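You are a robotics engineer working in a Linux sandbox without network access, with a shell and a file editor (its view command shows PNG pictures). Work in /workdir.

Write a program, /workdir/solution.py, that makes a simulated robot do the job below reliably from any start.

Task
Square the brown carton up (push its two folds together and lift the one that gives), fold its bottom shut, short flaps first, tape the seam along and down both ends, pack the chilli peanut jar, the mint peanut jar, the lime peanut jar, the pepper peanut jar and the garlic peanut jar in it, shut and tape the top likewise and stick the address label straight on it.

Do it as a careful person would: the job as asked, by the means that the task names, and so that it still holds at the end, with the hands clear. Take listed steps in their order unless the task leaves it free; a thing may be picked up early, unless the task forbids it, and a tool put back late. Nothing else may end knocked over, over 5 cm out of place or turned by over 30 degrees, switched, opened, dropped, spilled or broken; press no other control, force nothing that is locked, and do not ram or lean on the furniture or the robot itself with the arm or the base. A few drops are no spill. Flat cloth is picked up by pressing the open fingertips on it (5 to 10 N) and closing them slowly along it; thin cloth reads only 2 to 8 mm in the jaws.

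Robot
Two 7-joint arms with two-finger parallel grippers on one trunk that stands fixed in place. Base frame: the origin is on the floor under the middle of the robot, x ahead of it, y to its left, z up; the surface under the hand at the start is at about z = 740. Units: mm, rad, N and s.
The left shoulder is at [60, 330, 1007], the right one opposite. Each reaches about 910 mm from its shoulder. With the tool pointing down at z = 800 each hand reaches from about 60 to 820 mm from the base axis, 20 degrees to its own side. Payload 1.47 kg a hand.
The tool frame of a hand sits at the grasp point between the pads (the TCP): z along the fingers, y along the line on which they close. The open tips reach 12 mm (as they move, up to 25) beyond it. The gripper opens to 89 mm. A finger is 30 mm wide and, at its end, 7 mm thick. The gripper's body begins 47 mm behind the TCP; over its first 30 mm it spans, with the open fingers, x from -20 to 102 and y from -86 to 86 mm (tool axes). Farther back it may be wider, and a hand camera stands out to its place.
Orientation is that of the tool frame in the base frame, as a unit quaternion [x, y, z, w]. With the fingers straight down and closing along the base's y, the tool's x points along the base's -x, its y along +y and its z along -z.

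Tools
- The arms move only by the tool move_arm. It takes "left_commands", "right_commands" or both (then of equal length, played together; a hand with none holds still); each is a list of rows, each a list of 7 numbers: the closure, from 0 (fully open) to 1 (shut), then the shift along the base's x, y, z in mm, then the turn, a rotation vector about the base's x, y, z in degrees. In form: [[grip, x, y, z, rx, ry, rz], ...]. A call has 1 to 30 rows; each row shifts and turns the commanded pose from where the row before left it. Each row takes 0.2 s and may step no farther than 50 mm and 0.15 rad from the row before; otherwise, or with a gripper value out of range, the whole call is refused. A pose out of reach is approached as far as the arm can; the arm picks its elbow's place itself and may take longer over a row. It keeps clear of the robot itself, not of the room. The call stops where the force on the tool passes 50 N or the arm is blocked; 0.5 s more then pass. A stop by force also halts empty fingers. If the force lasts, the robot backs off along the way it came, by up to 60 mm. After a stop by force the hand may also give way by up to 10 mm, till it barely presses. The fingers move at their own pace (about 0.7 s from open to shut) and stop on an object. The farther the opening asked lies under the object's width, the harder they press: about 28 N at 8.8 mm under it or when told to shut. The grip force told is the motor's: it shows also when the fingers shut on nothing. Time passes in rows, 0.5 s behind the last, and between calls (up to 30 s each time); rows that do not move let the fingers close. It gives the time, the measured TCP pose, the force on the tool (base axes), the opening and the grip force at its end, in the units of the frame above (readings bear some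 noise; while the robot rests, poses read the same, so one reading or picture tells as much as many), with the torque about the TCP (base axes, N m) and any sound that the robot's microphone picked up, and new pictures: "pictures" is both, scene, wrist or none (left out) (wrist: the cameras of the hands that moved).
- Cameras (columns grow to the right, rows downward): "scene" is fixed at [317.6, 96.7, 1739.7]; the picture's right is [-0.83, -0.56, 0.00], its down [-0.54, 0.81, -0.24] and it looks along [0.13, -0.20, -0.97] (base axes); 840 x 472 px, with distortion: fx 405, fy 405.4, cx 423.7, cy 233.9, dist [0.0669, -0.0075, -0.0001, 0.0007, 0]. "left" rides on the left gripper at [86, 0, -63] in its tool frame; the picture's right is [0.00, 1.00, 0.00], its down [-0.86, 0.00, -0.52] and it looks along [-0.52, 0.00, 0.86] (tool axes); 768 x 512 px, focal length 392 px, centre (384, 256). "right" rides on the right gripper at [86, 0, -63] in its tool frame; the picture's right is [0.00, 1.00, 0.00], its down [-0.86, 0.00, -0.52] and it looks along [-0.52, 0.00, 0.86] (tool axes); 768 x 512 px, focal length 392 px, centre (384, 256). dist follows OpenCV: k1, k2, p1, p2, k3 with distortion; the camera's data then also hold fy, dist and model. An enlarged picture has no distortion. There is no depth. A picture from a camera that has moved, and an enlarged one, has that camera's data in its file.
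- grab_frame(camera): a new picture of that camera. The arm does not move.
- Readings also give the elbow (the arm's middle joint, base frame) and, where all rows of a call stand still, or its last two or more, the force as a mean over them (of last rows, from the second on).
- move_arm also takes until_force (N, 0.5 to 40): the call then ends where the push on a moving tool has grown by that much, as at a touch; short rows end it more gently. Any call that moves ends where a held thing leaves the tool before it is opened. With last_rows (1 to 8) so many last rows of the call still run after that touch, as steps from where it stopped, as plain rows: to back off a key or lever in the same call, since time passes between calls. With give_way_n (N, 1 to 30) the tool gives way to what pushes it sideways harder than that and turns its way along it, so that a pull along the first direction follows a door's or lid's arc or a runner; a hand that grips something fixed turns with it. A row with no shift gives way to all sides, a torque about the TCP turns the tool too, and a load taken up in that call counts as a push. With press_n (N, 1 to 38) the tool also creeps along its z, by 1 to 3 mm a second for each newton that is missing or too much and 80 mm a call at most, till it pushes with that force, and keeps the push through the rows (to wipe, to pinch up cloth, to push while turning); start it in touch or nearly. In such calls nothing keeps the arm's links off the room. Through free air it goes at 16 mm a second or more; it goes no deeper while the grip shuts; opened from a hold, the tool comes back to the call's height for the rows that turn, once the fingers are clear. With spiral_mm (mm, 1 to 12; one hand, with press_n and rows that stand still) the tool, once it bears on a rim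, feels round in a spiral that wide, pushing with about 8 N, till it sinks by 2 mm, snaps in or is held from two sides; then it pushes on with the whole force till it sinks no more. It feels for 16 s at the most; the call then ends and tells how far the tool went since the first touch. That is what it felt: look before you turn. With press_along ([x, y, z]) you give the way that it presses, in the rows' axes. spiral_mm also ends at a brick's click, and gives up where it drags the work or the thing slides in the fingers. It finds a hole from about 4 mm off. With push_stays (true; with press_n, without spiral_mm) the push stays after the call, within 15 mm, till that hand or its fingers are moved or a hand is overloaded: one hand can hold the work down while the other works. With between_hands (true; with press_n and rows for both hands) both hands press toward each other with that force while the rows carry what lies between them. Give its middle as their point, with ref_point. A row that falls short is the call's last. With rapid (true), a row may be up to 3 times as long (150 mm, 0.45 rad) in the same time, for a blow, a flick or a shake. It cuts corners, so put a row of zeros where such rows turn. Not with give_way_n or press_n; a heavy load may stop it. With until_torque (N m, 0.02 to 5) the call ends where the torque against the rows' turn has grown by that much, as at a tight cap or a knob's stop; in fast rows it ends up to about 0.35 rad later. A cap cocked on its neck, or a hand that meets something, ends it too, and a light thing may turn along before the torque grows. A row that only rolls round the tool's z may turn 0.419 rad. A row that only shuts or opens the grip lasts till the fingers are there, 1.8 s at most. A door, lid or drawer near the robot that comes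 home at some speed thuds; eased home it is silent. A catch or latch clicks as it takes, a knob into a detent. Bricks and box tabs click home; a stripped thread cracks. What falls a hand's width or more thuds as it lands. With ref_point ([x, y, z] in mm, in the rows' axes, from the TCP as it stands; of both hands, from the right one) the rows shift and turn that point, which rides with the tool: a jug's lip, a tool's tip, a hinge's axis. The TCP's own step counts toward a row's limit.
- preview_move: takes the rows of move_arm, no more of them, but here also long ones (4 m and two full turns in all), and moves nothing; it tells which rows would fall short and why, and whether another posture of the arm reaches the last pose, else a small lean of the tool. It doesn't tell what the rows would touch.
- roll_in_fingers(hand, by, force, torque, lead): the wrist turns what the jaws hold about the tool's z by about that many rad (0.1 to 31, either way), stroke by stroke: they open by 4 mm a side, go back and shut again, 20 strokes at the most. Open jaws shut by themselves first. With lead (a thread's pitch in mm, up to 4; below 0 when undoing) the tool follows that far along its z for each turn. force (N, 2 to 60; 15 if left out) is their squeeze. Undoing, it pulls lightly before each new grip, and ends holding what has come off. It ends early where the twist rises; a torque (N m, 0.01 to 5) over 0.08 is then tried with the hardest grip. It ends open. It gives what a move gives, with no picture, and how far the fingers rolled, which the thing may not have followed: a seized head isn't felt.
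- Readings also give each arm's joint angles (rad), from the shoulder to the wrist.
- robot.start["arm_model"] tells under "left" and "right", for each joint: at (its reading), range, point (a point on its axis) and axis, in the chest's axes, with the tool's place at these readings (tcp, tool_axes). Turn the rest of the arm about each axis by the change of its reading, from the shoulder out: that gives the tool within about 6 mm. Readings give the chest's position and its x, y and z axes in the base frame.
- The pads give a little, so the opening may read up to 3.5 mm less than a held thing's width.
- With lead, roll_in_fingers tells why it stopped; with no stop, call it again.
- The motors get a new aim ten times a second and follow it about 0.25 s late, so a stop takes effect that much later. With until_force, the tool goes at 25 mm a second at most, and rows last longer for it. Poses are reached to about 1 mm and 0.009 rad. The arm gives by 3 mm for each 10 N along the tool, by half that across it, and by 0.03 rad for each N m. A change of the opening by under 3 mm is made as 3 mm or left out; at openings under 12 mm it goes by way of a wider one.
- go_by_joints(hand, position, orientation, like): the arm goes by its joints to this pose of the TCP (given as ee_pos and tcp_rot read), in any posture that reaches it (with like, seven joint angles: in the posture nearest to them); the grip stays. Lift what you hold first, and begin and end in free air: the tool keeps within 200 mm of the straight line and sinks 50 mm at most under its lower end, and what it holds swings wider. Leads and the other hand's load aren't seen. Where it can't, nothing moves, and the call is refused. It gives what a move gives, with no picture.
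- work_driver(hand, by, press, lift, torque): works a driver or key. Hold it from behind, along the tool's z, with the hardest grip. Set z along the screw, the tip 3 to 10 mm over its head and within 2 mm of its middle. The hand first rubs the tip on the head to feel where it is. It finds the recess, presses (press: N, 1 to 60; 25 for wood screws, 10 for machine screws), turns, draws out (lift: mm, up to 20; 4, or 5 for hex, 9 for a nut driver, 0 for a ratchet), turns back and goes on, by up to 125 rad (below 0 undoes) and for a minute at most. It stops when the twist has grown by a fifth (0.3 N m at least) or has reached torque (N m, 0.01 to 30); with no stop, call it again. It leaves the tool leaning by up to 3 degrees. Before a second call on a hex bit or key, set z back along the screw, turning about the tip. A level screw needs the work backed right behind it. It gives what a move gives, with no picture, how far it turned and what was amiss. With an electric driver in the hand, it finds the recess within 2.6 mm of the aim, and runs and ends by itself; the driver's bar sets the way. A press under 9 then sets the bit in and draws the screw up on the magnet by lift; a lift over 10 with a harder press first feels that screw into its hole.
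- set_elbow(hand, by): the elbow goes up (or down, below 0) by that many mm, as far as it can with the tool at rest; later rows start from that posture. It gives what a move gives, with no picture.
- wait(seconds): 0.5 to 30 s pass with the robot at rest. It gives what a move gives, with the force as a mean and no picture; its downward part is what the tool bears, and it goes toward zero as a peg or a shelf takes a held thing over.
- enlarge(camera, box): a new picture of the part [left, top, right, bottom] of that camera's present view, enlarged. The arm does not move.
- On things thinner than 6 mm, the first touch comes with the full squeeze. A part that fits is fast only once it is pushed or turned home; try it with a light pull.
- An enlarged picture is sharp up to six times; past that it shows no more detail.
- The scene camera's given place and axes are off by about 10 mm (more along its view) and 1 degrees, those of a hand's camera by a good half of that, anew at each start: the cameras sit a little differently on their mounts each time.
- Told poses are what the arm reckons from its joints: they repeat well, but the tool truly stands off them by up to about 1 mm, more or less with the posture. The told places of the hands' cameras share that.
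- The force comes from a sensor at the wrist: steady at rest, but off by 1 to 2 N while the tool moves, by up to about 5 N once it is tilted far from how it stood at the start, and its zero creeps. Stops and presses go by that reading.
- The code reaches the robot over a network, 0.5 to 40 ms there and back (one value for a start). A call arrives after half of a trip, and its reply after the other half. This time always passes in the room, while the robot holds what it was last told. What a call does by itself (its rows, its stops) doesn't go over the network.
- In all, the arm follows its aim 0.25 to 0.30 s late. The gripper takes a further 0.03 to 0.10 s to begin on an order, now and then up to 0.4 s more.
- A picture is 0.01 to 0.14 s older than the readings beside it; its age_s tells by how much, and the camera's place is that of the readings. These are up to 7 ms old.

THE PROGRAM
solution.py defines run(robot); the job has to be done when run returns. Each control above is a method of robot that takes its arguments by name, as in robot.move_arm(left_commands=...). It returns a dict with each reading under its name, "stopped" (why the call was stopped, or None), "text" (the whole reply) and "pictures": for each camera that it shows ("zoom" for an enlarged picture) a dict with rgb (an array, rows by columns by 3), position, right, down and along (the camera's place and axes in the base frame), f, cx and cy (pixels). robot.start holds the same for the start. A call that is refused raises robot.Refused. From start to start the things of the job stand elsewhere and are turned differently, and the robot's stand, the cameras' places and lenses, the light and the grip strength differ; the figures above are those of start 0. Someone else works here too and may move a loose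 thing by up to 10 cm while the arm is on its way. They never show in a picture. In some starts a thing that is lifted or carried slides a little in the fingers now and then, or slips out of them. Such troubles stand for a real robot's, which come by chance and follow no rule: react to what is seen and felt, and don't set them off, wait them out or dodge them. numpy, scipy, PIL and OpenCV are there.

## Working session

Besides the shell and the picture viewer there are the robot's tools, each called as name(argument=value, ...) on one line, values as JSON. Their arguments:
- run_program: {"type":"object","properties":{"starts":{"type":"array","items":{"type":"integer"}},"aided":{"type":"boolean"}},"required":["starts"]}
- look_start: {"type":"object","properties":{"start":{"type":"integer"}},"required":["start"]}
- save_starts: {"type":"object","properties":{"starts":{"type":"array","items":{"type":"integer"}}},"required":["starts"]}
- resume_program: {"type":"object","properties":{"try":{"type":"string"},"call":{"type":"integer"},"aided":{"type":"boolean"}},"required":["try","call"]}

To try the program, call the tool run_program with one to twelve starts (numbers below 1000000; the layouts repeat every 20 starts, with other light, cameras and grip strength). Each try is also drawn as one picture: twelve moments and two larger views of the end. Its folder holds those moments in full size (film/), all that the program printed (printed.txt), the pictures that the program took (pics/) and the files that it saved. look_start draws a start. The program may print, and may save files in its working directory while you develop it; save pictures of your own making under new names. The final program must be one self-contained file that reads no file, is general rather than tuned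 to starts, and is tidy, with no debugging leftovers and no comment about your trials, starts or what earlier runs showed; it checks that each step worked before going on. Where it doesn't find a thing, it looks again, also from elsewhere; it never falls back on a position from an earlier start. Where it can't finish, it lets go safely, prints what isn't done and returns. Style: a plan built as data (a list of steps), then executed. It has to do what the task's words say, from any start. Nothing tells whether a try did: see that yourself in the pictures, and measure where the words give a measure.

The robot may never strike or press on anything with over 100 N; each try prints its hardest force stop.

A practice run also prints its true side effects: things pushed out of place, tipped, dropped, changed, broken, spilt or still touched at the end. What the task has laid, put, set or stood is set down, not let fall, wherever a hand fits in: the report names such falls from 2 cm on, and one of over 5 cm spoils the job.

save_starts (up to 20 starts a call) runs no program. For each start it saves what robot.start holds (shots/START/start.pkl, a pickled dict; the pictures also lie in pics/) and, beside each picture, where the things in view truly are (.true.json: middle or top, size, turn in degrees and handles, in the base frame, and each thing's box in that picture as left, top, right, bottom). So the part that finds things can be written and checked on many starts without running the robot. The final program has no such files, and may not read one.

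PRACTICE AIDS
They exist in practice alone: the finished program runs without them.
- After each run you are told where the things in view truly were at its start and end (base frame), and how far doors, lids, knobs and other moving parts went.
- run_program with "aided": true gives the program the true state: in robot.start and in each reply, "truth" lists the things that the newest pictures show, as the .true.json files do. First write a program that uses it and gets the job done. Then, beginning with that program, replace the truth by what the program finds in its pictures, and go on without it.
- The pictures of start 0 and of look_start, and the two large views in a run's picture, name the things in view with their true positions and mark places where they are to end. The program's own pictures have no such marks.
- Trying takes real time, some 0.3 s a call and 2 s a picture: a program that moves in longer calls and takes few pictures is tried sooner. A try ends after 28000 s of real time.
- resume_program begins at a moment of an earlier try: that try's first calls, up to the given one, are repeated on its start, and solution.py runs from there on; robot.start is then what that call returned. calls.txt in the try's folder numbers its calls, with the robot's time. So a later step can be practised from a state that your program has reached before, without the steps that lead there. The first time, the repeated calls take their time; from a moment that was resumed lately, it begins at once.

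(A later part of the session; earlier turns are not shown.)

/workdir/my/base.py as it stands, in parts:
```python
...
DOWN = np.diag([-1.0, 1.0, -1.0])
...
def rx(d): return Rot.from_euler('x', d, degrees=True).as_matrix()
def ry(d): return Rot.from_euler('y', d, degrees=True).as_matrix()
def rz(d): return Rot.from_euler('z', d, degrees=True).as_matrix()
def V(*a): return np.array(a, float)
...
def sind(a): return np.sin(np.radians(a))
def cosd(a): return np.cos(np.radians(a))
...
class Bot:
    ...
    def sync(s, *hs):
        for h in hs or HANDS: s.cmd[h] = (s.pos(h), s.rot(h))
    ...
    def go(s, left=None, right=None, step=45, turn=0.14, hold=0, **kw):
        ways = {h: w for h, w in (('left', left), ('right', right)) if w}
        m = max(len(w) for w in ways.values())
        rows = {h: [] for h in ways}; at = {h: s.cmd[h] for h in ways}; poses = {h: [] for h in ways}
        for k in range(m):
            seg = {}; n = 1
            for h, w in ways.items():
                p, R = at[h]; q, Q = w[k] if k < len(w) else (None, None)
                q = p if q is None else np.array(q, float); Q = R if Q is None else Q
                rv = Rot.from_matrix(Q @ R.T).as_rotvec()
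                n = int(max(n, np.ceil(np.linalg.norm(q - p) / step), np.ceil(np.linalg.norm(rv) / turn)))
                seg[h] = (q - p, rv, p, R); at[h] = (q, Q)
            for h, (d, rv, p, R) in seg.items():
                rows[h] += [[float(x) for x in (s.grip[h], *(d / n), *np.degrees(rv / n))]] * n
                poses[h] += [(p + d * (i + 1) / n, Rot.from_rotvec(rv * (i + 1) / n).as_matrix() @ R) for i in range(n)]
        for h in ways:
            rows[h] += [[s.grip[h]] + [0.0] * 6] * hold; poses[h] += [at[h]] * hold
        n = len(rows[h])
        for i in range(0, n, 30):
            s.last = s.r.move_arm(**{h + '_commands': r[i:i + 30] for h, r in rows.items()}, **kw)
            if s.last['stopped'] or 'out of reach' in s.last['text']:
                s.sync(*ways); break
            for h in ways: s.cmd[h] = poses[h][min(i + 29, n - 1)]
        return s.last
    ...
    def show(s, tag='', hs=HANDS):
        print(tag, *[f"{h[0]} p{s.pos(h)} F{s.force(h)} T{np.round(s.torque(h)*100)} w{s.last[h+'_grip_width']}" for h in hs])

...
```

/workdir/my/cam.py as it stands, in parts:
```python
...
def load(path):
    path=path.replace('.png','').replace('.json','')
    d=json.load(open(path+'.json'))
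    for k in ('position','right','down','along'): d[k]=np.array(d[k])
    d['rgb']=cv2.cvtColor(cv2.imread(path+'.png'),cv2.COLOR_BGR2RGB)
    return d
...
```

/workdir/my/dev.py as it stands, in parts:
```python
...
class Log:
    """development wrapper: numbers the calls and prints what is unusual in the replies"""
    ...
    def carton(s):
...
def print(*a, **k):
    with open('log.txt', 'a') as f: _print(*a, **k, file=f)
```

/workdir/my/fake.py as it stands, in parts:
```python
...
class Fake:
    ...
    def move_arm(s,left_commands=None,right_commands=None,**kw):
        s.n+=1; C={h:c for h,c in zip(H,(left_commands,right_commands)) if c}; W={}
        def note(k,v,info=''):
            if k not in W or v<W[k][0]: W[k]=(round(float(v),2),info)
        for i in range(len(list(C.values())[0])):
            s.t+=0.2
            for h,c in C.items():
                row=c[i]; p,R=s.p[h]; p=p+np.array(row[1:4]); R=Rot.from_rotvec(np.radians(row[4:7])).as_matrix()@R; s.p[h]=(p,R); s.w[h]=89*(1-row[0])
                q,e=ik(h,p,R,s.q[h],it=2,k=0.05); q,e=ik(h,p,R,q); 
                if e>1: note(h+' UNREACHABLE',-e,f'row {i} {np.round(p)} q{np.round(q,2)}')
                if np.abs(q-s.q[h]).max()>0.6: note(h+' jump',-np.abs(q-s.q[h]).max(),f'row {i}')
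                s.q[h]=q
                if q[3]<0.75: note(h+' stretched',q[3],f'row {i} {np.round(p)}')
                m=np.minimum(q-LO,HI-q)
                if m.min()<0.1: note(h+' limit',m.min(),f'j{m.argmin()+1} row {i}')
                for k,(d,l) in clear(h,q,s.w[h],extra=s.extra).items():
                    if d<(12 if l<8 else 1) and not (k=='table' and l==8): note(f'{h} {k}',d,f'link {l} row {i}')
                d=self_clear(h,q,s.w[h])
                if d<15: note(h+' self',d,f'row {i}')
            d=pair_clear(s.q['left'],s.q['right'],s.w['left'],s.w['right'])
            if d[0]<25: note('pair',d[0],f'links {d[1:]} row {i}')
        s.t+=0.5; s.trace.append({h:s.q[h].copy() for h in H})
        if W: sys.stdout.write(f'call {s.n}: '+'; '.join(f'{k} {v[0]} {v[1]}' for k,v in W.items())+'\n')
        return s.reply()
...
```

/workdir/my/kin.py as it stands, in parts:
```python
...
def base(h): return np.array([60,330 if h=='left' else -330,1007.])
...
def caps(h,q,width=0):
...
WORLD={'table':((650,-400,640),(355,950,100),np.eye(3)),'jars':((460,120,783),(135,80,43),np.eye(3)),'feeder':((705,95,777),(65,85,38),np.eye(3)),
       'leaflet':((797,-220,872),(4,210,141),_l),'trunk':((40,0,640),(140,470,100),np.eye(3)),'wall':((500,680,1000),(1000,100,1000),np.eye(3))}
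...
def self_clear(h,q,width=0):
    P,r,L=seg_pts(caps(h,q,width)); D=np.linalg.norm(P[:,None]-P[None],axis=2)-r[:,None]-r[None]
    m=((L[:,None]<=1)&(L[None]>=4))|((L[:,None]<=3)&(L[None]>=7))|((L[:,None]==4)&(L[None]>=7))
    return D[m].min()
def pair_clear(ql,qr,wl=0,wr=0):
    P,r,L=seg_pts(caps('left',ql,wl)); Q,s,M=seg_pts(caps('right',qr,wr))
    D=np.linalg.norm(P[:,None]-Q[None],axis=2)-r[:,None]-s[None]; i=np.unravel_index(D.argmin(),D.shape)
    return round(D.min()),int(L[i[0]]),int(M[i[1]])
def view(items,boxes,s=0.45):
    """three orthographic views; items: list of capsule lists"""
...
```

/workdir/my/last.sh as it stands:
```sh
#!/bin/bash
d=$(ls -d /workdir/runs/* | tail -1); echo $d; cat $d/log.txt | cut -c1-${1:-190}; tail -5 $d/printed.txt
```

View /workdir/my/a.png

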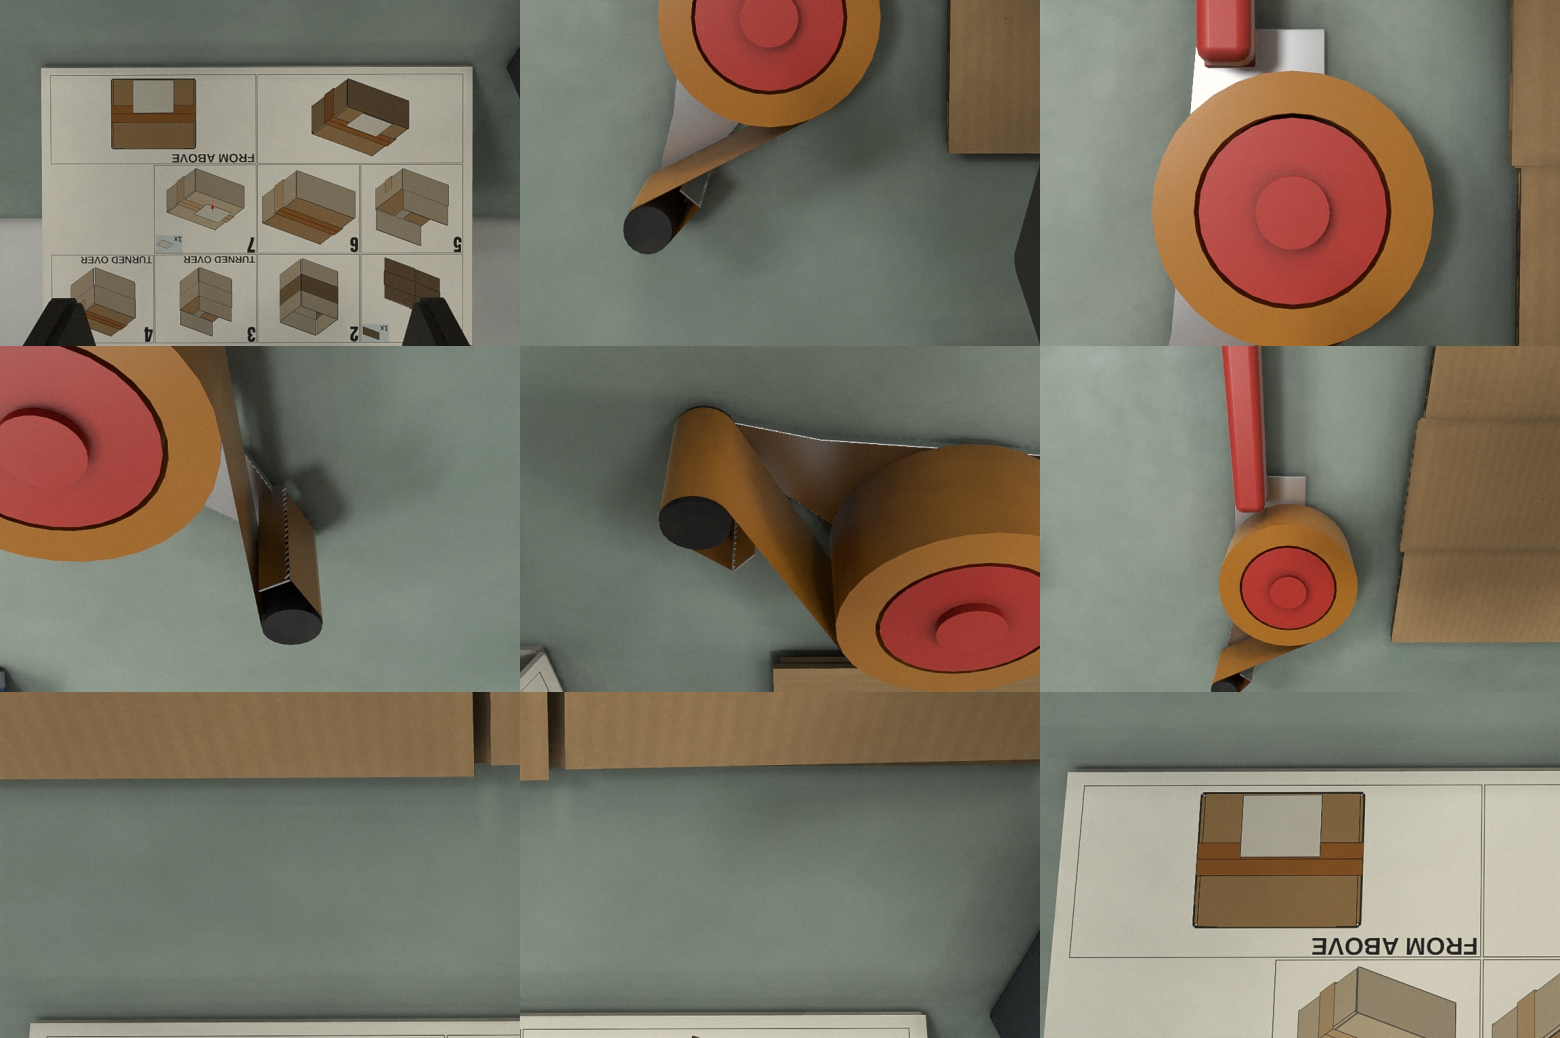

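```bash
cd /workdir; python3 - <<'EOF'
s=open('/workdir/my/base.py').read()
s=s.replace("""p, R = at[h]; q, Q = w[k] if k < len(w) else (None, None)
""","""p, R = at[h]; q, Q, g = (tuple(w[k]) + (None,))[:3] if k < len(w) else (None, None, None)
""").replace("""seg[h] = (q - p, rv, p, R); at[h] = (q, Q)
            for h, (d, rv, p, R) in seg.items():
                rows[h] += [[float(x) for x in (s.grip[h], *(d / n), *np.degrees(rv / n))]] * n
""","""seg[h] = (q - p, rv, p, R, s.grip[h], s.grip[h] if g is None else g); at[h] = (q, Q)
            for h, (d, rv, p, R, g0, g1) in seg.items():
                s.grip[h] = g1
                rows[h] += [[float(x) for x in (g0 + (g1 - g0) * (i + 1) / n, *(d / n), *np.degrees(rv / n))] for i in range(n)]
""")
s+='''
Z = V(0, 0, 1)
def reach(w): return 12 + 12.5 * np.sqrt(max(0, 1 - (w / 89) ** 2))
class Box:
    def __init__(s, c, yaw): s.c = np.array(c, float); s.R = rz(yaw)
    def at(s, p, R, off=(0, 0, 0), w=None):
        R = s.R @ R
        return (s.c + s.R @ np.array(p, float) - R @ np.array(off, float), R) + (() if w is None else (1 - w / 89,))
def arc(hinge, d, be, r, gap=0):
    d = np.array(d, float)
    return np.array(hinge, float) + r * (d * sind(be) + Z * cosd(be)) + (2 + gap) * (Z * sind(be) - d * cosd(be))
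'''
open('/workdir/my/base.py','w').write(s)
EOF
cat > my/flaps.py <<'EOF'
def fold(b,K,look):
    RL=rx(-25)@rz(270)@DOWN; RR=rx(25)@rz(-270)@DOWN
    def S(h,be,gap=0,up=0,w=0):
        s=1 if h=='left' else -1
        p=arc((-s*117,s*20,0),(s,0,0),be,68,gap)+V(s*(w/2-6.5*cosd(be)),0,up)
        return K.at(p,RL if s>0 else RR,(15,0,reach(w)),w)
    b.go(left=[(V(420,60,1080),rz(180)@DOWN),S('left',0,15,110),S('left',0,15)],right=[(V(600,-330,1060),rz(-200)@DOWN),S('right',0,15,110),S('right',0,15)],hold=1); b.show('start')
    for be in range(15,91,15):
        b.go(left=[S('left',be-7),S('left',be)],right=[S('right',be-7),S('right',be)],step=8,hold=1); b.show(be)
    look()
    b.go(left=[S('left',90,4)]+[S('left',90,4,0,w) for w in range(9,90,10)]+[S('left',90,-1,0,89)],right=[S('right',98)],hold=1); b.show('spread'); look()
    def LR(be,gap=0,up=0,x=40):
        return K.at(arc((x,-96.5,3),(0,1,0),be,62,gap)+V(0,0,up),RR,(-15*cosd(be)+15*sind(be),0,24.5))
    b.go(right=[S('right',90,20),(S('right',90,20)[0]+V(10,-40,110),None),LR(0,25,50),LR(0,15)],hold=1); b.show('right out'); look()
    for be in range(20,81,20):
        b.go(right=[LR(be-10),LR(be)],step=8,hold=1); b.show(be)
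    look()
    RT=rx(-15)@ry(-10)@DOWN
    def LL(be,gap=0,up=0,w=44):
        return K.at(arc((-72,96.5,3),(0,-1,0),be,74,gap)+V(0,0,up),rx(np.interp(be,[50,90],[-15,-4]))@ry(-10)@DOWN,(0,w/2,reach(w)),w)
    p=b.cmd['left'][0]
    b.go(left=[(p+V(0,55,130),None),(p+V(-40,90,130),rx(-15)@rz(180)@DOWN),(LL(0,10,60)[0],rx(-15)@rz(90)@DOWN),LL(0,10,60),LL(0,10)],right=[LR(80),LR(90,-2)],hold=1); b.show('left out'); look()
    for be in (20,40,60,75,90):
        b.go(left=[LL(be-8),LL(be)],step=8,hold=1); b.show(be)
    b.go(left=[LL(90,-5)],hold=1); b.show('pressed')
    b.go(right=[LR(90,30),(b.cmd['right'][0]+V(0,-120,100),None)],hold=2); b.show('right off'); look()
EOF
cat my/flaps.py - <<'EOF' | my/mk.sh 024_start15 54
def run(robot):
    robot=Log(robot)
    b = Bot(robot)
    b.grip={'left':1,'right':1}
    def look(c='scene'): robot.grab_frame(camera=c); robot.carton()
    fold(b,Box((489.5,-150.5,933.5),3),look)
    robot.grab_frame(camera='right')
EOF
```

```text
call 9: pair -4.0 links (8, 8) row 9
call 11: pair -1.0 links (8, 8) row 0
call 16: pair 12.0 links (8, 8) row 3
dry ok 29 calls 47 s {'left': array([ 0.5,  0.4,  0.6,  1.7, -0.4,  1. , -1.9]), 'right': array([-0.1,  0. , -0.1,  1.8,  0.4,  1.4,  1.3])}
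```

```bash
cd /workdir; python3 - <<'EOF'
s=open('/workdir/my/flaps.py').read()
s=s.replace("def S(h,be,gap=0,up=0,w=0):","def S(h,be,gap=0,up=0,w=0,dx=0):").replace("(-s*117,s*20,0),(s,0,0),be,68,gap)+V(s*(w/2-6.5*cosd(be)),0,up)","(-s*117,s*28,0),(s,0,0),be,56,gap)+V(s*(w/2-6.5*cosd(be))+dx,0,up)")
s=s.replace("[S('left',90,4,0,w) for w in range(9,90,10)]+[S('left',90,-1,0,89)]","[S('left',90,5,0,w,w/4) for w in range(10,81,10)]+[S('left',90,-1,0,80,20)]")
open('/workdir/my/flaps.py','w').write(s)
EOF
cat my/flaps.py - <<'EOF' | my/mk.sh 024_start15 54
def run(robot):
    robot=Log(robot)
    b = Bot(robot)
    b.grip={'left':1,'right':1}
    def look(c='scene'): robot.grab_frame(camera=c); robot.carton()
    fold(b,Box((489.5,-150.5,933.5),3),look)
    robot.grab_frame(camera='right')
EOF
```

```text
call 9: pair 10.0 links (8, 8) row 9
call 11: pair 15.0 links (8, 8) row 0
call 16: pair 19.0 links (8, 8) row 3
dry ok 29 calls 45 s {'left': array([ 0.5,  0.4,  0.6,  1.7, -0.4,  1. , -1.9]), 'right': array([-0.1,  0. , -0.1,  1.8,  0.4,  1.4,  1.3])}
```

resume_program(try="024_start15", call=54, aided=true)

```text
start 15: the program ran to its end; ended at 118 s after 28 calls; force stops 6, the hardest at 72 N; side effects: carton right bottom is still touched; picture: runs/027_start15/film.png
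truly, at the start (base frame, mm): brown carton middle [475.0, -125.0, 742.0], turned -90.0 degrees; chilli peanut jar middle [373.0, 166.0, 788.0], turned -99.0 degrees; brown carton inside top [430.0, -125.0, 838.0], turned -90.0 degrees; mint peanut jar middle [419.0, 74.0, 788.0], turned -90.0 degrees; lime peanut jar middle [465.0, 166.0, 788.0], turned -81.0 degrees; pepper peanut jar middle [511.0, 74.0, 788.0], turned -99.0 degrees; garlic peanut jar middle [557.0, 166.0, 788.0], turned -90.0 degrees; address label middle [669.0, 85.0, 815.0], turned -90.0 degrees; brown carton left bottom flap middle [380.0, -105.0, 749.0], turned to 0.0 degrees (shut 90.0, open 0.0); brown carton front bottom flap middle [376.0, -125.0, 742.0], turned to 0.0 degrees (shut 90.0, open 0.0); brown carton left wall middle [475.0, -105.0, 749.0], turned to 2.0 degrees (shut 90.0, open 0.0); jar board middle [465.0, 120.0, 745.0], turned -90.0 degrees; brown carton back bottom flap middle [376.0, -315.0, 752.0], turned to 0.0 degrees (shut 90.0, open 0.0); brown carton back wall middle [475.0, -315.0, 752.0], turned to 178.0 degrees (shut 90.0, open 0.0); brown carton left top flap middle [570.0, -105.0, 749.0], turned to 0.0 degrees (shut 90.0, open 0.0); brown carton front top flap middle [574.0, -125.0, 742.0], turned to 0.0 degrees (shut 90.0, open 0.0)
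truly, at the end (base frame, mm): brown carton middle [461.0, 29.0, 897.0], turned -168.0 degrees; chilli peanut jar middle [373.0, 166.0, 788.0], turned -99.0 degrees; brown carton inside top [479.0, -67.0, 940.0], turned -168.0 degrees; mint peanut jar middle [419.0, 74.0, 788.0], turned -90.0 degrees; lime peanut jar middle [465.0, 166.0, 788.0], turned -81.0 degrees; pepper peanut jar middle [511.0, 74.0, 788.0], turned -99.0 degrees; garlic peanut jar middle [557.0, 166.0, 788.0], turned -90.0 degrees; address label middle [669.0, 85.0, 815.0], turned -90.0 degrees; brown carton right bottom flap middle [373.0, -94.0, 974.0], turned to 38.3 degrees (shut 90.0, open 0.0); brown carton back bottom flap middle [460.0, -175.0, 990.0], turned to -9.1 degrees (shut 90.0, open 0.0); brown carton front bottom flap middle [456.0, 29.0, 995.0], turned to -3.1 degrees (shut 90.0, open 0.0); brown carton left bottom flap middle [553.0, -47.0, 990.0], turned to 23.4 degrees (shut 90.0, open 0.0); brown carton right wall middle [348.0, -92.0, 888.0], turned to 78.2 degrees (shut 90.0, open 0.0); brown carton back wall middle [463.0, -165.0, 892.0], turned to 101.8 degrees (shut 90.0, open 0.0); brown carton left wall middle [576.0, -44.0, 900.0], turned to 78.2 degrees (shut 90.0, open 0.0); brown carton back top flap middle [469.0, -168.0, 793.0], turned to -6.8 degrees (shut 90.0, open 0.0)
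truly, parts that move: brown carton left bottom flap turns from 90 (shut) to 0 (open) degrees: 0 at the start, 0 to 51.2 on the way, 23.4 at the end; brown carton front bottom flap turns from 90 (shut) to 0 (open) degrees: 0 at the start, -13.2 to 0 on the way, -3.1 at the end; brown carton left wall turns from 90 (shut) to 0 (open) degrees: 2 at the start, 2 to 85.8 on the way, 78.2 at the end; brown carton back bottom flap turns from 90 (shut) to 0 (open) degrees: 0 at the start, -30.7 to 0.1 on the way, -9.1 at the end; brown carton back wall turns from 90 (shut) to 0 (open) degrees: 178 at the start, 94.2 to 178 on the way, 101.8 at the end; brown carton left top flap turns from 90 (shut) to 0 (open) degrees: 0 at the start, -1 to 0.1 on the way, -1 at the end; brown carton front top flap turns from 90 (shut) to 0 (open) degrees: 0 at the start, -1.9 to 5.4 on the way, 1.8 at the end; brown carton right bottom flap turns from 90 (shut) to 0 (open) degrees: 0.1 at the start, 0.1 to 54 on the way, 38.3 at the end
```

```bash
cd /workdir; my/last.sh 200
```

```text
/workdir/runs/027_start15
start l p[ 348.1 -133.1 1017.7] F[-0.6 -0.1  1. ] T[ 7. -7.  4.] w0.0 r p[ 631.  -168.2 1018. ] F[0.4 0.2 0.7] T[-6.  4.  3.] w0.0
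15 l p[ 375.4 -132.2 1017.2] F[-5.8 -0.2  1.6] T[ 8. -4. -1.] w0.0 r p[ 602.8 -169.5 1016.6] F[ 5.3  0.2 -0.1] T[-12.  -4.  -3.] w0.0
30 l p[ 388.3 -132.6 1013. ] F[-8.4 -0.5  3.1] T[ 8. -6. -2.] w0.0 r p[ 589.4 -170.9 1014.1] F[ 7.7 -0.3  2.4] T[-7. -1. -4.] w0.0
45 l p[ 401.4 -132.1 1006.4] F[-8.9 -0.6  5.9] T[ 6. -5.  0.] w0.0 r p[ 577.1 -171.9 1008.3] F[8.2 0.5 4.9] T[-3. -5. -6.] w0.0
60 l p[ 411.4 -132.3  998.2] F[-9.8 -0.3  9.4] T[9. 4. 8.] w0.0 r p[ 566.8 -171.5 1000.3] F[8.4 1.2 9.1] T[ 1. -2. -1.] w0.0
75 l p[ 412.5 -136.   996.5] F[-23.    1.6  25.1] T[37. 10. 62.] w0.0 r p[ 565.  -174.4  998.9] F[16.5 -0.7 22.4] T[-8. 17. 21.] w0.0
   [7 move_arm] stopped in row 4 (left hand): the force on the tool passed its limit at 51 N (the readings are from after the stop); the commanded pose is now the measured one
90 l p[ 415.4 -136.8  996.1] F[-4.6  2.5  4.1] T[23. -5. 11.] w0.9 r p[ 567.8 -179.5  998.2] F[ 3.5 -2.5  3.2] T[-16.   1.   7.] w0.0
   carton [519.0, -65.0, 886.0] yaw 174.0 tilt 90 inside [510.0, -161.0, 931.0] yaw 174.0  Bb=-12 Fb=-10 Lb=46 Rb=50 Rt=0 Bw=102 Lw=78 Rw=78
   [9 move_arm] stopped in row 6 (left hand): the force on the tool passed its limit at 50 N (the readings are from after the stop); the commanded pose is now the measured one
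spread l p[ 433.7 -134.5  991.8] F[-2.6  2.7  4.1] T[ 16. -11.  10.] w42.3 r p[ 566.5 -182.2  993.6] F[ 2.4 -1.4  2. ] T[-12.  -2.   4.] w0.0
   carton [516.0, -65.0, 886.0] yaw 174.0 tilt 90  Bb=-10 Fb=-10 Lb=51 Rb=52 Ft=-2 Lt=0 Rt=0 Bw=100 Rw=80
right out l p[ 432.8 -134.8  991.5] F[-1.8  2.9  3.9] T[ 8. -5. -9.] w37.2 r p[ 539.3 -296.1 1032.8] F[ -1.  -12.4  29.7] T[26.  5.  6.] w0.0
   carton [528.0, -42.0, 886.0] yaw 180.0 tilt 91  Bb=-31 Fb=-6 Lb=25 Rb=54 Bt=-19 Rt=0 Bw=108 Lw=72 Rw=72
20 l p[ 435.  -127.8  991.2] F[-7.2 18.7  6.1] T[-23. -27.  43.] w38.1 r p[ 542.3 -269.2 1041.4] F[  3.3 -31.   39. ] T[-4. -4. -1.] w0.0
   [14 move_arm] stopped in row 2 (right hand): the force on the tool passed its limit at 53 N (the readings are from after the stop); the commanded pose is now the measured one
40 l p[ 435.8 -127.2  993.6] F[-3.8  1.6  5.1] T[ 11. -14.   8.] w37.5 r p[ 543.7 -270.6 1044.7] F[-0.5 -1.3  6.9] T[1. 9. 7.] w0.0
   [15 move_arm] stopped in row 8 (right hand): the force on the tool passed its limit at 58 N (the readings are from after the stop); the commanded pose is now the measured one
60 l p[ 438.4 -118.3  994.9] F[-3.9  1.4  4.9] T[ -3. -13.   6.] w37.5 r p[ 548.2 -256.5 1046.5] F[ 0.3 -1.6  5.2] T[-5.  7.  3.] w0.0
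   [16 move_arm] stopped in row 8 (right hand): the force on the tool passed its limit at 55 N (the readings are from after the stop); the commanded pose is now the measured one
80 l p[ 440.5 -111.5  995. ] F[-3.8  1.8  4.8] T[ -2. -18.   8.] w37.5 r p[ 551.  -247.1 1047.3] F[ 0.1 -1.6  5.4] T[-3.  8.  5.] w0.0
   carton [528.0, -17.0, 887.0] yaw 179.0 tilt 91  Bb=-13 Fb=-3 Lb=24 Rb=51 Bt=-15 Ft=-1 Rt=-0 Bw=102 Lw=78 Rw=78
   [18 move_arm] stopped in row 4 (right hand): the force on the tool passed its limit at 72 N (the readings are from after the stop); the commanded pose is now the measured one
left out l p[ 442.8  -84.1 1058.8] F[0.  2.  5.3] T[11. -1.  2.] w80.4 r p[ 551.9 -224.3 1049.6] F[0.  0.2 2.9] T[-10.  12.   1.] w0.0
   carton [535.0, 3.0, 886.0] yaw 176.0 tilt 90 inside [527.0, -94.0, 930.0] yaw 176.0  Bb=-9 Fb=-2 Lb=23 Rb=29 Bt=-10 Ft=2 Lt=-1 Rt=1 Bw=101 Lw=79 Rw=79
   [20 move_arm] left hand out of reach, approached as far as the arm can: row 10 (row 10: joint 7 at its end (1 is at the shoulder); short by 2.0 mm and 0.087 rad)
20 l p[ 413.3  -87.4 1035.2] F[0.5 0.9 2.6] T[ 4. -3.  1.] w44.4 r p[ 552.4 -224.2 1046.3] F[0.1 0.2 0.7] T[-9.  2.  1.] w0.0
   [21 move_arm] left hand out of reach, approached as far as the arm can: row 1 (row 1: joint 7 at its end (1 is at the shoulder); short by 5.0 mm and 0.052 rad)
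40 l p[ 412.8  -89.2 1035.5] F[0.2 0.4 2.1] T[ 3. -4.  3.] w44.4 r p[ 552.5 -223.8 1046.4] F[0.2 0.4 0.7] T[-11.   2.   1.] w0.0
   [22 move_arm] left hand out of reach, approached as far as the arm can: row 1 (row 1: joint 7 at its end (1 is at the shoulder); short by 7.0 mm and 0.035 rad)
60 l p[ 412.8  -89.2 1035.6] F[0.1 0.6 2.2] T[ 1. -6.  2.] w44.4 r p[ 552.5 -223.9 1046.3] F[0.  0.3 0.8] T[-11.   1.   0.] w0.0
   [23 move_arm] left hand out of reach, approached as far as the arm can: row 1 (row 1: joint 7 at its end (1 is at the shoulder); short by 8.0 mm and 0.035 rad)
75 l p[ 412.8  -89.2 1035.7] F[0.1 0.2 2. ] T[ 4. -8.  3.] w44.4 r p[ 552.5 -223.8 1046.4] F[0.1 0.3 0.6] T[-10.   2.   1.] w0.0
   [24 move_arm] left hand out of reach, approached as far as the arm can: row 1 (row 1: joint 7 at its end (1 is at the shoulder); short by 6.0 mm and 0.017 rad)
90 l p[ 411.3  -90.  1034.9] F[0.3 0.3 3.2] T[ 6. -5.  4.] w44.4 r p[ 552.5 -223.9 1046.4] F[0.1 0.4 0.6] T[-10.   1.   0.] w0.0
   [25 move_arm] left hand out of reach, approached as far as the arm can: row 1 (row 1: joint 7 at its end (1 is at the shoulder); short by 30.0 mm and 0.105 rad)
pressed l p[ 411.4  -91.4 1031.7] F[-0.2 -0.2  3. ] T[ 2. -1.  3.] w44.4 r p[ 552.4 -223.9 1046.4] F[0.2 0.1 0.7] T[-5.  3.  2.] w0.0
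right off l p[ 411.7  -91.4 1031.5] F[-0.2 -0.2  2.8] T[ 3. -3.  5.] w44.4 r p[ 552.2 -344.  1146. ] F[0.5 0.4 0.5] T[-10.   7.   3.] w0.0
   carton [461.0, 29.0, 897.0] yaw -168.0 tilt 91 inside [479.0, -67.0, 940.0] yaw -168.0  Bb=-9 Fb=-3 Lb=23 Rb=38 Bt=-7 Ft=2 Bw=102 Lw=78
```

```bash
cd /workdir; cat > my/flaps.py <<'EOF'
def ok(r):
    if r['stopped'] or 'out of reach' in r['text']: raise RuntimeError('stopped')
def fold(b,K,look):
    RL=ry(-32)@DOWN; RR=rx(25)@rz(-270)@DOWN
    def N(be,gap=0,up=0):
        return K.at(arc((-117,-14,0),(1,0,0),be,52,gap)+V(0,0,up),RL,(np.interp(be,[45,70],[-15,15]),0,reach(50)),50)
    def F(be,gap=0,up=0,w=0,dx=0):
        return K.at(arc((117,-28,0),(-1,0,0),be,56,gap)+V(6.5*cosd(be)-w/2+dx,0,up),RR,(15,0,reach(w)),w)
    ok(b.go(left=[(V(400,60,1080),rz(90)@DOWN),N(0,15,90),N(0,15)],right=[(V(600,-330,1060),rz(-200)@DOWN),F(0,15,110),F(0,15)],hold=1)); b.show('start')
    for be in range(15,91,15):
        ok(b.go(left=[N(be-7),N(be)],right=[F(be-7),F(be)],step=8,hold=1)); b.show(be)
        if be==45: look()
    look()
    ok(b.go(right=[F(90,2)]+[F(90,3,0,w,-w/4) for w in range(10,81,10)]+[F(90,-2,0,80,-20)],left=[N(100)],hold=1)); b.show('spread'); look()
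    def LL(be,gap=0,up=0,w=0,dy=0,lean=20):
        return K.at(arc((-72,96.5,3),(0,-1,0),be,64,gap)+V(0,6.5*cosd(be)+dy,up),rx(-lean)@DOWN,(0,0,reach(w)),w)
    def LR(be,gap=0,up=0):
        return K.at(arc((40,-96.5,3),(0,1,0),be,62,gap)+V(0,0,up),RR,(np.interp(be,[55,75],[-15,15]),0,24.5),0)
    p=b.cmd['left'][0]
    ok(b.go(left=[(p+V(-30,0,50),None),(p+V(-30,20,130),None),LL(0,20,70),LL(0,12)],hold=1)); b.show('left out'); look()
    for be in range(20,81,20):
        ok(b.go(left=[LL(be-10),LL(be)],step=8,hold=1)); b.show(be)
    look()
    p=b.cmd['right'][0]
    ok(b.go(right=[(p+V(0,-20,45),None),(p+V(0,-50,130),None),LR(0,25,60),LR(0,12)],left=[LL(80),LL(80),LL(90,-1)],hold=1)); b.show('right out'); look()
    for be in (20,40,60,75,90):
        ok(b.go(right=[LR(be-8),LR(be)],step=8,hold=1)); b.show(be)
    look()
    ok(b.go(left=[LL(90,2+w/20,0,w,-w*32/44,20-w*18/44) for w in (0,11,22,33,44)]+[LL(90,-5,0,44,-32,2)],right=[LR(90,-3)],hold=1)); b.show('pressed')
    ok(b.go(right=[LR(90,30),(b.cmd['right'][0]+V(0,-120,100),None)],hold=2)); b.show('right off'); look()
EOF
cat my/flaps.py - <<'EOF' | my/mk.sh 024_start15 54
def run(robot):
    robot=Log(robot)
    b = Bot(robot)
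    b.grip={'left':1,'right':1}
    def look(c='scene'): robot.grab_frame(camera=c); robot.carton()
    try: fold(b,Box((489.5,-150.5,933.5),3),look)
    except RuntimeError: b.show('STOP'); look()
    robot.grab_frame(camera='right')
EOF
```

```text
call 11: pair -5.0 links (7, 8) row 9
call 13: pair 3.0 links (8, 8) row 0
dry ok 31 calls 42 s {'left': array([ 0.5,  0.5,  0.6,  1.5, -0.3,  1.2, -2. ]), 'right': array([-0.1,  0. , -0.1,  1.8,  0.4,  1.4,  1.3])}
```

```bash
cd /workdir; sed -i 's/RL=ry(-32)@DOWN/RL=ry(-42)@DOWN/; s/(1,0,0),be,52,gap)/(1,0,0),be,50,gap)/; s/np.interp(be,\[45,70\],\[-15,15\]),0,reach(50)/np.interp(be,[35,60],[-15,15]),0,reach(50)/; s/\[F(90,3,0,w,-w\/4) for w in range(10,81,10)\]+\[F(90,-2,0,80,-20)\]/[F(90,3,0,w,-w*.32) for w in range(12,73,10)]+[F(90,-2,0,72,-23)]/' my/flaps.py
cat my/flaps.py - <<'EOF' | my/mk.sh 024_start15 54
def run(robot):
    robot=Log(robot)
    b = Bot(robot)
    b.grip={'left':1,'right':1}
    def look(c='scene'): robot.grab_frame(camera=c); robot.carton()
    try: fold(b,Box((489.5,-150.5,933.5),3),look)
    except RuntimeError: b.show('STOP'); look()
    robot.grab_frame(camera='right')
EOF
```

```text
call 11: pair 8.0 links (8, 8) row 8
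call 13: pair 10.0 links (8, 8) row 1
dry ok 31 calls 42 s {'left': array([ 0.5,  0.5,  0.6,  1.5, -0.3,  1.2, -2. ]), 'right': array([-0.1,  0. , -0.1,  1.8,  0.4,  1.4,  1.3])}
```

resume_program(try="024_start15", call=54, aided=true)

```text
start 15: the program ran to its end; ended at 88 s after 3 calls; force stops 0; side effects: none; picture: runs/028_start15/film.png
truly, at the start (base frame, mm): brown carton middle [475.0, -125.0, 742.0], turned -90.0 degrees; chilli peanut jar middle [373.0, 166.0, 788.0], turned -99.0 degrees; brown carton inside top [430.0, -125.0, 838.0], turned -90.0 degrees; mint peanut jar middle [419.0, 74.0, 788.0], turned -90.0 degrees; lime peanut jar middle [465.0, 166.0, 788.0], turned -81.0 degrees; pepper peanut jar middle [511.0, 74.0, 788.0], turned -99.0 degrees; garlic peanut jar middle [557.0, 166.0, 788.0], turned -90.0 degrees; address label middle [669.0, 85.0, 815.0], turned -90.0 degrees; brown carton left bottom flap middle [380.0, -105.0, 749.0], turned to 0.0 degrees (shut 90.0, open 0.0); brown carton front bottom flap middle [376.0, -125.0, 742.0], turned to 0.0 degrees (shut 90.0, open 0.0); brown carton left wall middle [475.0, -105.0, 749.0], turned to 2.0 degrees (shut 90.0, open 0.0); jar board middle [465.0, 120.0, 745.0], turned -90.0 degrees; brown carton back bottom flap middle [376.0, -315.0, 752.0], turned to 0.0 degrees (shut 90.0, open 0.0); brown carton back wall middle [475.0, -315.0, 752.0], turned to 178.0 degrees (shut 90.0, open 0.0); brown carton left top flap middle [570.0, -105.0, 749.0], turned to 0.0 degrees (shut 90.0, open 0.0); brown carton front top flap middle [574.0, -125.0, 742.0], turned to 0.0 degrees (shut 90.0, open 0.0)
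truly, at the end (base frame, mm): brown carton middle [491.0, -54.0, 886.0], turned -177.0 degrees; chilli peanut jar middle [373.0, 166.0, 788.0], turned -99.0 degrees; brown carton inside top [497.0, -150.0, 931.0], turned -177.0 degrees; mint peanut jar middle [419.0, 74.0, 788.0], turned -90.0 degrees; lime peanut jar middle [465.0, 166.0, 788.0], turned -81.0 degrees; pepper peanut jar middle [511.0, 74.0, 788.0], turned -99.0 degrees; garlic peanut jar middle [557.0, 166.0, 788.0], turned -90.0 degrees; address label middle [669.0, 85.0, 815.0], turned -90.0 degrees; brown carton right bottom flap middle [373.0, -157.0, 981.0], turned to 0.1 degrees (shut 90.0, open 0.0); brown carton left bottom flap middle [606.0, -144.0, 981.0], turned to 0.2 degrees (shut 90.0, open 0.0); brown carton right wall middle [373.0, -157.0, 886.0], turned to 85.8 degrees (shut 90.0, open 0.0); brown carton back bottom flap middle [488.0, -247.0, 985.0], turned to 0.1 degrees (shut 90.0, open 0.0); brown carton front bottom flap middle [491.0, -54.0, 985.0], turned to -0.0 degrees (shut 90.0, open 0.0); brown carton left wall middle [606.0, -144.0, 886.0], turned to 85.8 degrees (shut 90.0, open 0.0); brown carton back wall middle [488.0, -247.0, 886.0], turned to 94.2 degrees (shut 90.0, open 0.0); brown carton right top flap middle [373.0, -157.0, 792.0], turned to 0.3 degrees (shut 90.0, open 0.0)
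truly, parts that move: brown carton left bottom flap turns from 90 (shut) to 0 (open) degrees: 0 at the start, 0 to 0.2 on the way, 0.2 at the end; brown carton front bottom flap turns from 90 (shut) to 0 (open) degrees: 0 at the start, 0 to 0 on the way, -0 at the end; brown carton left wall turns from 90 (shut) to 0 (open) degrees: 2 at the start, 2 to 85.8 on the way, 85.8 at the end; brown carton back bottom flap turns from 90 (shut) to 0 (open) degrees: 0 at the start, 0 to 0.1 on the way, 0.1 at the end; brown carton back wall turns from 90 (shut) to 0 (open) degrees: 178 at the start, 94.2 to 178 on the way, 94.2 at the end; brown carton left top flap turns from 90 (shut) to 0 (open) degrees: 0 at the start, 0 to 0 on the way, 0 at the end; brown carton front top flap turns from 90 (shut) to 0 (open) degrees: 0 at the start, 0 to 0 on the way, 0 at the end; brown carton right bottom flap turns from 90 (shut) to 0 (open) degrees: 0.1 at the start, 0.1 to 0.1 on the way, 0.1 at the end
```

```bash
cd /workdir; my/last.sh 200
```

```text
/workdir/runs/028_start15
   [1 move_arm] left hand out of reach, approached as far as the arm can: row 29 (row 29: the arm would meet the other arm; short by 8.0 mm and 0.052 rad)
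STOP l p[ 332.2 -165.7 1079.5] F[ 0.3 -1.2  0.4] T[13.  7. 12.] w50.1 r p[ 631.2 -168.3 1127.7] F[0.3 0.  0.4] T[-5.  4.  1.] w0.0
   carton [491.0, -54.0, 886.0] yaw -177.0 tilt 90 inside [497.0, -150.0, 931.0] yaw -177.0  Bb=0 Fb=-0 Lb=0 Rb=0 Rt=0 Bw=94 Lw=86 Rw=86
```

```bash
cd /workdir; cat > my/st.py <<'EOF'
import sys,json,glob; sys.path.insert(0,'/workdir/my')
from kin import *
d=sorted(glob.glob('/workdir/runs/*'))[-1] if len(sys.argv)<3 else glob.glob('/workdir/runs/'+sys.argv[2]+'*')[0]
S=[json.loads(l) for l in open(d+'/states.jsonl')][int(sys.argv[1])-1]
q={h:np.array(S[h+'_joint angles']) for h in ('left','right')}; w={h:S[h+'_grip_width'] for h in q}
print(q,'pair',pair_clear(q['left'],q['right'],w['left'],w['right']),'self',[round(self_clear(h,q[h],w[h])) for h in q])
cv2.imwrite('/workdir/my/a.png',view([caps(h,q[h],w[h]) for h in q],list(WORLD.values())[:5],0.4))
EOF
python3 my/st.py 1
```

```text
{'left': array([ 0.721,  0.182,  0.672,  1.696, -0.859,  1.316, -1.429]), 'right': array([ 0.257,  0.422, -0.236,  1.1  ,  0.531,  1.628,  1.592])} pair (42, 5, 2) self [89, 88]
```

View /workdir/my/a.png

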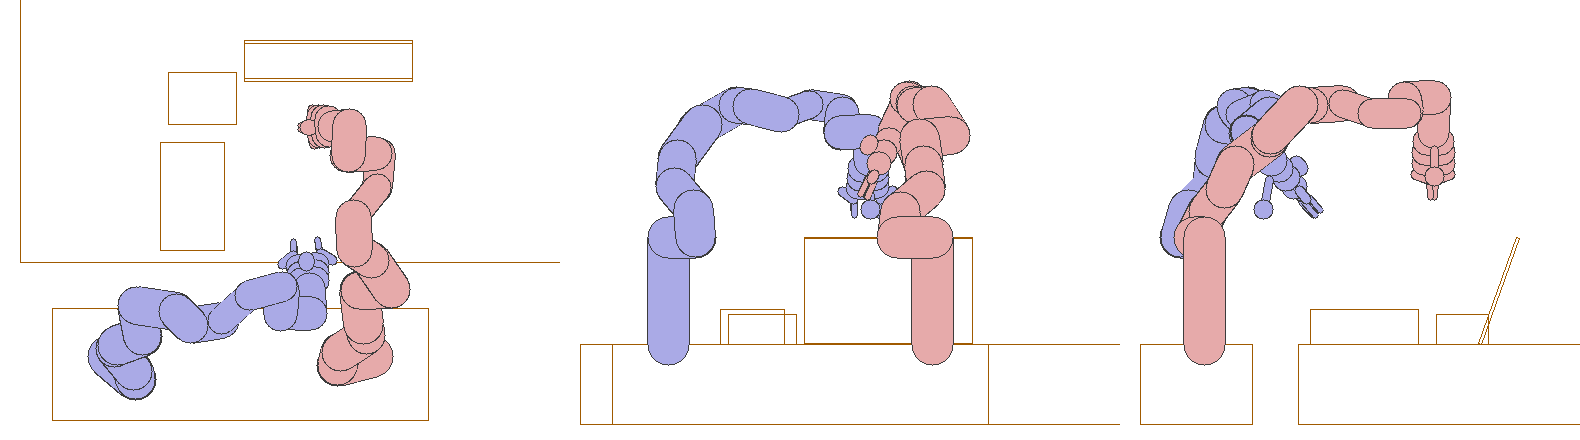

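```bash
cd /workdir; python3 - <<'EOF'
import json,glob,numpy as np
for s in range(20):
    T={}
    for f in glob.glob(f'shots/{s}/pics/*.true.json'):
        d=json.load(open(f))
        for t in (d if isinstance(d,list) else d.get('things',d)): T[t['name']]=t
    if s==0: print({k:v for k,v in T.items() if 'flap' not in k and 'wall' not in k and 'peanut' not in k})
    f=lambda n: (f"({T[n]['centre'][0]:.0f},{T[n]['centre'][1]:.0f}) {T[n]['yaw']:.0f}" if n in T else '-')
    J=np.array([T[n]['centre'][:2] for n in T if 'peanut' in n])
    b=T.get('jar board'); ymin=None
    if b:
        a=np.radians(b['yaw']); ymin=b['centre'][1]-abs(np.sin(a))*b['size'][0]/2-abs(np.cos(a))*b['size'][1]/2
    print(s,'carton',f('brown carton'),'| board',f('jar board'),'ymin',ymin and round(ymin),'| jars',len(J),'ymin',J[:,1].min() if len(J) else None,'xmin',J[:,0].min() if len(J) else None,'| label',f('address label'),'| gun',f('red tape gun'),T.get('red tape gun',{}).get('handles'))
EOF
```

```text
{'brown carton': {'name': 'brown carton', 'centre': [465.0, -140.0, 742.0], 'size': [230.0, 101.0, 4.0], 'yaw': -89.0, 'tilt': 0, 'foot_top_z': [740.0, 743.0], 'box': [146, 122, 181, 218]}, 'brown carton inside': {'name': 'brown carton inside', 'top': [421.0, -140.0, 838.0], 'size': [218.0, 178.0], 'yaw': -89.0}, 'address label': {'name': 'address label', 'centre': [688.0, 84.0, 815.0], 'size': [91.0, 114.0, 0.0], 'yaw': -83.0, 'tilt': 0, 'foot_top_z': [814.0, 816.0], 'box': [231, 337, 331, 411]}, 'jar board': {'name': 'jar board', 'centre': [474.0, 117.0, 745.0], 'size': [180.0, 260.0, 10.0], 'yaw': -93.0, 'tilt': 0, 'foot_top_z': [740.0, 750.0], 'box': [188, 37, 395, 289]}}
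0 carton (465,-140) -89 | board (474,117) -93 ymin 20 | jars 5 ymin 69.0 xmin 385.0 | label (688,84) -83 | gun - None
1 carton (506,-117) -86 | board - ymin None | jars 5 ymin 77.0 xmin 387.0 | label (690,71) -91 | gun - None
2 carton (467,-127) -84 | board - ymin None | jars 5 ymin 65.0 xmin 382.0 | label (697,82) -84 | gun - None
3 carton (448,-147) -100 | board (465,120) -90 ymin 30 | jars 5 ymin 74.0 xmin 373.0 | label (683,87) -87 | gun - None
4 carton (490,-135) -79 | board (459,122) -96 ymin 19 | jars 5 ymin 72.0 xmin 373.0 | label (681,124) -91 | gun - None
5 carton (506,-149) -85 | board (456,125) -89 ymin 33 | jars 5 ymin 77.0 xmin 363.0 | label (696,90) -98 | gun - None
6 carton (448,-125) -79 | board (443,122) -92 ymin 28 | jars 5 ymin 74.0 xmin 353.0 | label (691,98) -87 | gun - None
7 carton (500,-157) -89 | board (455,120) -97 ymin 15 | jars 5 ymin 69.0 xmin 369.0 | label (683,86) -84 | gun - None
8 carton (444,-131) -84 | board - ymin None | jars 5 ymin 72.0 xmin 347.0 | label (673,81) -96 | gun - None
9 carton (469,-143) -87 | board (467,118) -88 ymin 24 | jars 5 ymin 71.0 xmin 374.0 | label (682,132) -108 | gun - None
10 carton (477,-149) -65 | board - ymin None | jars 5 ymin 73.0 xmin 372.0 | label (694,107) -114 | gun - None
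11 carton (483,-135) -77 | board (450,126) -97 ymin 21 | jars 5 ymin 75.0 xmin 364.0 | label (702,68) -88 | gun - None
12 carton (493,-118) -90 | board - ymin None | jars 5 ymin 80.0 xmin 362.0 | label (699,108) -58 | gun - None
13 carton (463,-138) -101 | board (471,118) -87 ymin 21 | jars 5 ymin 70.0 xmin 377.0 | label (669,78) -81 | gun - None
14 carton (452,-151) -76 | board (435,120) -90 ymin 30 | jars 5 ymin 74.0 xmin 343.0 | label (695,72) -90 | gun - None
15 carton (475,-125) -90 | board (465,120) -90 ymin 30 | jars 5 ymin 74.0 xmin 373.0 | label (669,85) -90 | gun - None
16 carton (475,-125) -90 | board (465,120) -90 ymin 30 | jars 5 ymin 74.0 xmin 373.0 | label (669,85) -90 | gun - None
17 carton (475,-125) -90 | board - ymin None | jars 5 ymin 74.0 xmin 373.0 | label (669,85) -90 | gun - None
18 carton (475,-125) -90 | board (465,120) -90 ymin 30 | jars 5 ymin 74.0 xmin 373.0 | label (669,85) -90 | gun - None
19 carton (475,-125) -90 | board (465,120) -90 ymin 30 | jars 5 ymin 74.0 xmin 373.0 | label (669,85) -90 | gun - None
```

```bash
cd /workdir; sed -i 's/if d\[0\]<25: note/if d[0]<(25 if min(d[1:])>=7 else 55): note/' my/fake.py
cat my/flaps.py - <<'EOF' | my/mk.sh 024_start15 49
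def run(robot):
    robot=Log(robot)
    b = Bot(robot)
    b.grip={'left':1,'right':1}
    def look(c='scene'): robot.grab_frame(camera=c); robot.carton()
    def rel(d,s=0,**k): b.go(left=[(b.cmd['left'][0]+d+V(0,s,0),None)],right=[(b.cmd['right'][0]+d-V(0,s,0),None)],**k)
    rel(V(-20,50,0),step=15); rel(V(0,0,-49),step=8,hold=1); rel(V(0,0,0),28,step=8,hold=2); b.sync(); rel(V(0,0,160),70,hold=1); b.sync(); look()
    T=robot.truth; c,yaw=V(470,-100,933.5),3
    if 'brown carton back wall' in T:
        c[:2]=(np.array(T['brown carton']['centre'])+T['brown carton back wall']['centre'])[:2]/2; yaw=(T['brown carton']['yaw']+360)%360-180
    print(c,yaw)
    try: fold(b,Box(c,yaw),look)
    except RuntimeError: b.show('STOP'); look()
    robot.grab_frame(camera='right')
EOF
```

```text
call 2: left jars 2.0 link 7 row 6
call 3: left jars 2.0 link 7 row 0
call 6: pair 51.0 links (5, 2) row 28
call 7: pair 51.0 links (5, 2) row 0
call 16: pair 8.0 links (8, 8) row 8
call 18: pair 10.0 links (8, 8) row 1
dry ok 36 calls 48 s {'left': array([ 0.5,  0.5,  0.6,  1.5, -0.3,  1.2, -2. ]), 'right': array([-0.1,  0. , -0.1,  1.8,  0.4,  1.4,  1.3])}
```

resume_program(try="024_start15", call=49, aided=true)

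```text
start 15: the program ran to its end; ended at 103 s after 20 calls; force stops 0; side effects: carton left bottom is still touched; carton right bottom is still touched; picture: runs/029_start15/film.png
truly, at the start (base frame, mm): brown carton middle [475.0, -125.0, 742.0], turned -90.0 degrees; chilli peanut jar middle [373.0, 166.0, 788.0], turned -99.0 degrees; brown carton inside top [430.0, -125.0, 838.0], turned -90.0 degrees; mint peanut jar middle [419.0, 74.0, 788.0], turned -90.0 degrees; lime peanut jar middle [465.0, 166.0, 788.0], turned -81.0 degrees; pepper peanut jar middle [511.0, 74.0, 788.0], turned -99.0 degrees; garlic peanut jar middle [557.0, 166.0, 788.0], turned -90.0 degrees; address label middle [669.0, 85.0, 815.0], turned -90.0 degrees; brown carton left bottom flap middle [380.0, -105.0, 749.0], turned to 0.0 degrees (shut 90.0, open 0.0); brown carton front bottom flap middle [376.0, -125.0, 742.0], turned to 0.0 degrees (shut 90.0, open 0.0); brown carton left wall middle [475.0, -105.0, 749.0], turned to 2.0 degrees (shut 90.0, open 0.0); jar board middle [465.0, 120.0, 745.0], turned -90.0 degrees; brown carton back bottom flap middle [376.0, -315.0, 752.0], turned to 0.0 degrees (shut 90.0, open 0.0); brown carton back wall middle [475.0, -315.0, 752.0], turned to 178.0 degrees (shut 90.0, open 0.0); brown carton left top flap middle [570.0, -105.0, 749.0], turned to 0.0 degrees (shut 90.0, open 0.0); brown carton front top flap middle [574.0, -125.0, 742.0], turned to 0.0 degrees (shut 90.0, open 0.0)
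truly, at the end (base frame, mm): brown carton middle [486.0, -9.0, 895.0], turned -178.0 degrees; chilli peanut jar middle [373.0, 166.0, 788.0], turned -99.0 degrees; brown carton inside top [486.0, -106.0, 939.0], turned -178.0 degrees; mint peanut jar middle [419.0, 74.0, 788.0], turned -90.0 degrees; lime peanut jar middle [465.0, 166.0, 788.0], turned -81.0 degrees; pepper peanut jar middle [511.0, 74.0, 788.0], turned -99.0 degrees; garlic peanut jar middle [557.0, 166.0, 788.0], turned -90.0 degrees; address label middle [669.0, 85.0, 815.0], turned -90.0 degrees; brown carton right bottom flap middle [382.0, -110.0, 977.0], turned to 24.8 degrees (shut 90.0, open 0.0); brown carton left bottom flap middle [550.0, -102.0, 949.0], turned to 87.3 degrees (shut 90.0, open 0.0); brown carton back bottom flap middle [478.0, -204.0, 993.0], turned to -1.1 degrees (shut 90.0, open 0.0); brown carton back wall middle [486.0, -203.0, 895.0], turned to 92.0 degrees (shut 90.0, open 0.0); brown carton front bottom flap middle [478.0, -9.0, 993.0], turned to -0.0 degrees (shut 90.0, open 0.0); brown carton right wall middle [369.0, -110.0, 886.0], turned to 88.0 degrees (shut 90.0, open 0.0); brown carton left wall middle [602.0, -103.0, 903.0], turned to 88.0 degrees (shut 90.0, open 0.0); brown carton back top flap middle [493.0, -202.0, 796.0], turned to 1.4 degrees (shut 90.0, open 0.0)
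truly, parts that move: brown carton left bottom flap turns from 90 (shut) to 0 (open) degrees: 0 at the start, 0 to 89.1 on the way, 87.3 at the end; brown carton front bottom flap turns from 90 (shut) to 0 (open) degrees: 0 at the start, 0 to 0 on the way, -0 at the end; brown carton left wall turns from 90 (shut) to 0 (open) degrees: 2 at the start, 2 to 128.3 on the way, 88 at the end; brown carton back bottom flap turns from 90 (shut) to 0 (open) degrees: 0 at the start, -1.1 to 0.1 on the way, -1.1 at the end; brown carton back wall turns from 90 (shut) to 0 (open) degrees: 178 at the start, 51.7 to 178 on the way, 92 at the end; brown carton left top flap turns from 90 (shut) to 0 (open) degrees: 0 at the start, 0 to 0.1 on the way, 0.1 at the end; brown carton front top flap turns from 90 (shut) to 0 (open) degrees: 0 at the start, 0 to 0 on the way, 0 at the end; brown carton back top flap turns from 90 (shut) to 0 (open) degrees: 0.1 at the start, 0.1 to 1.4 on the way, 1.4 at the end
```

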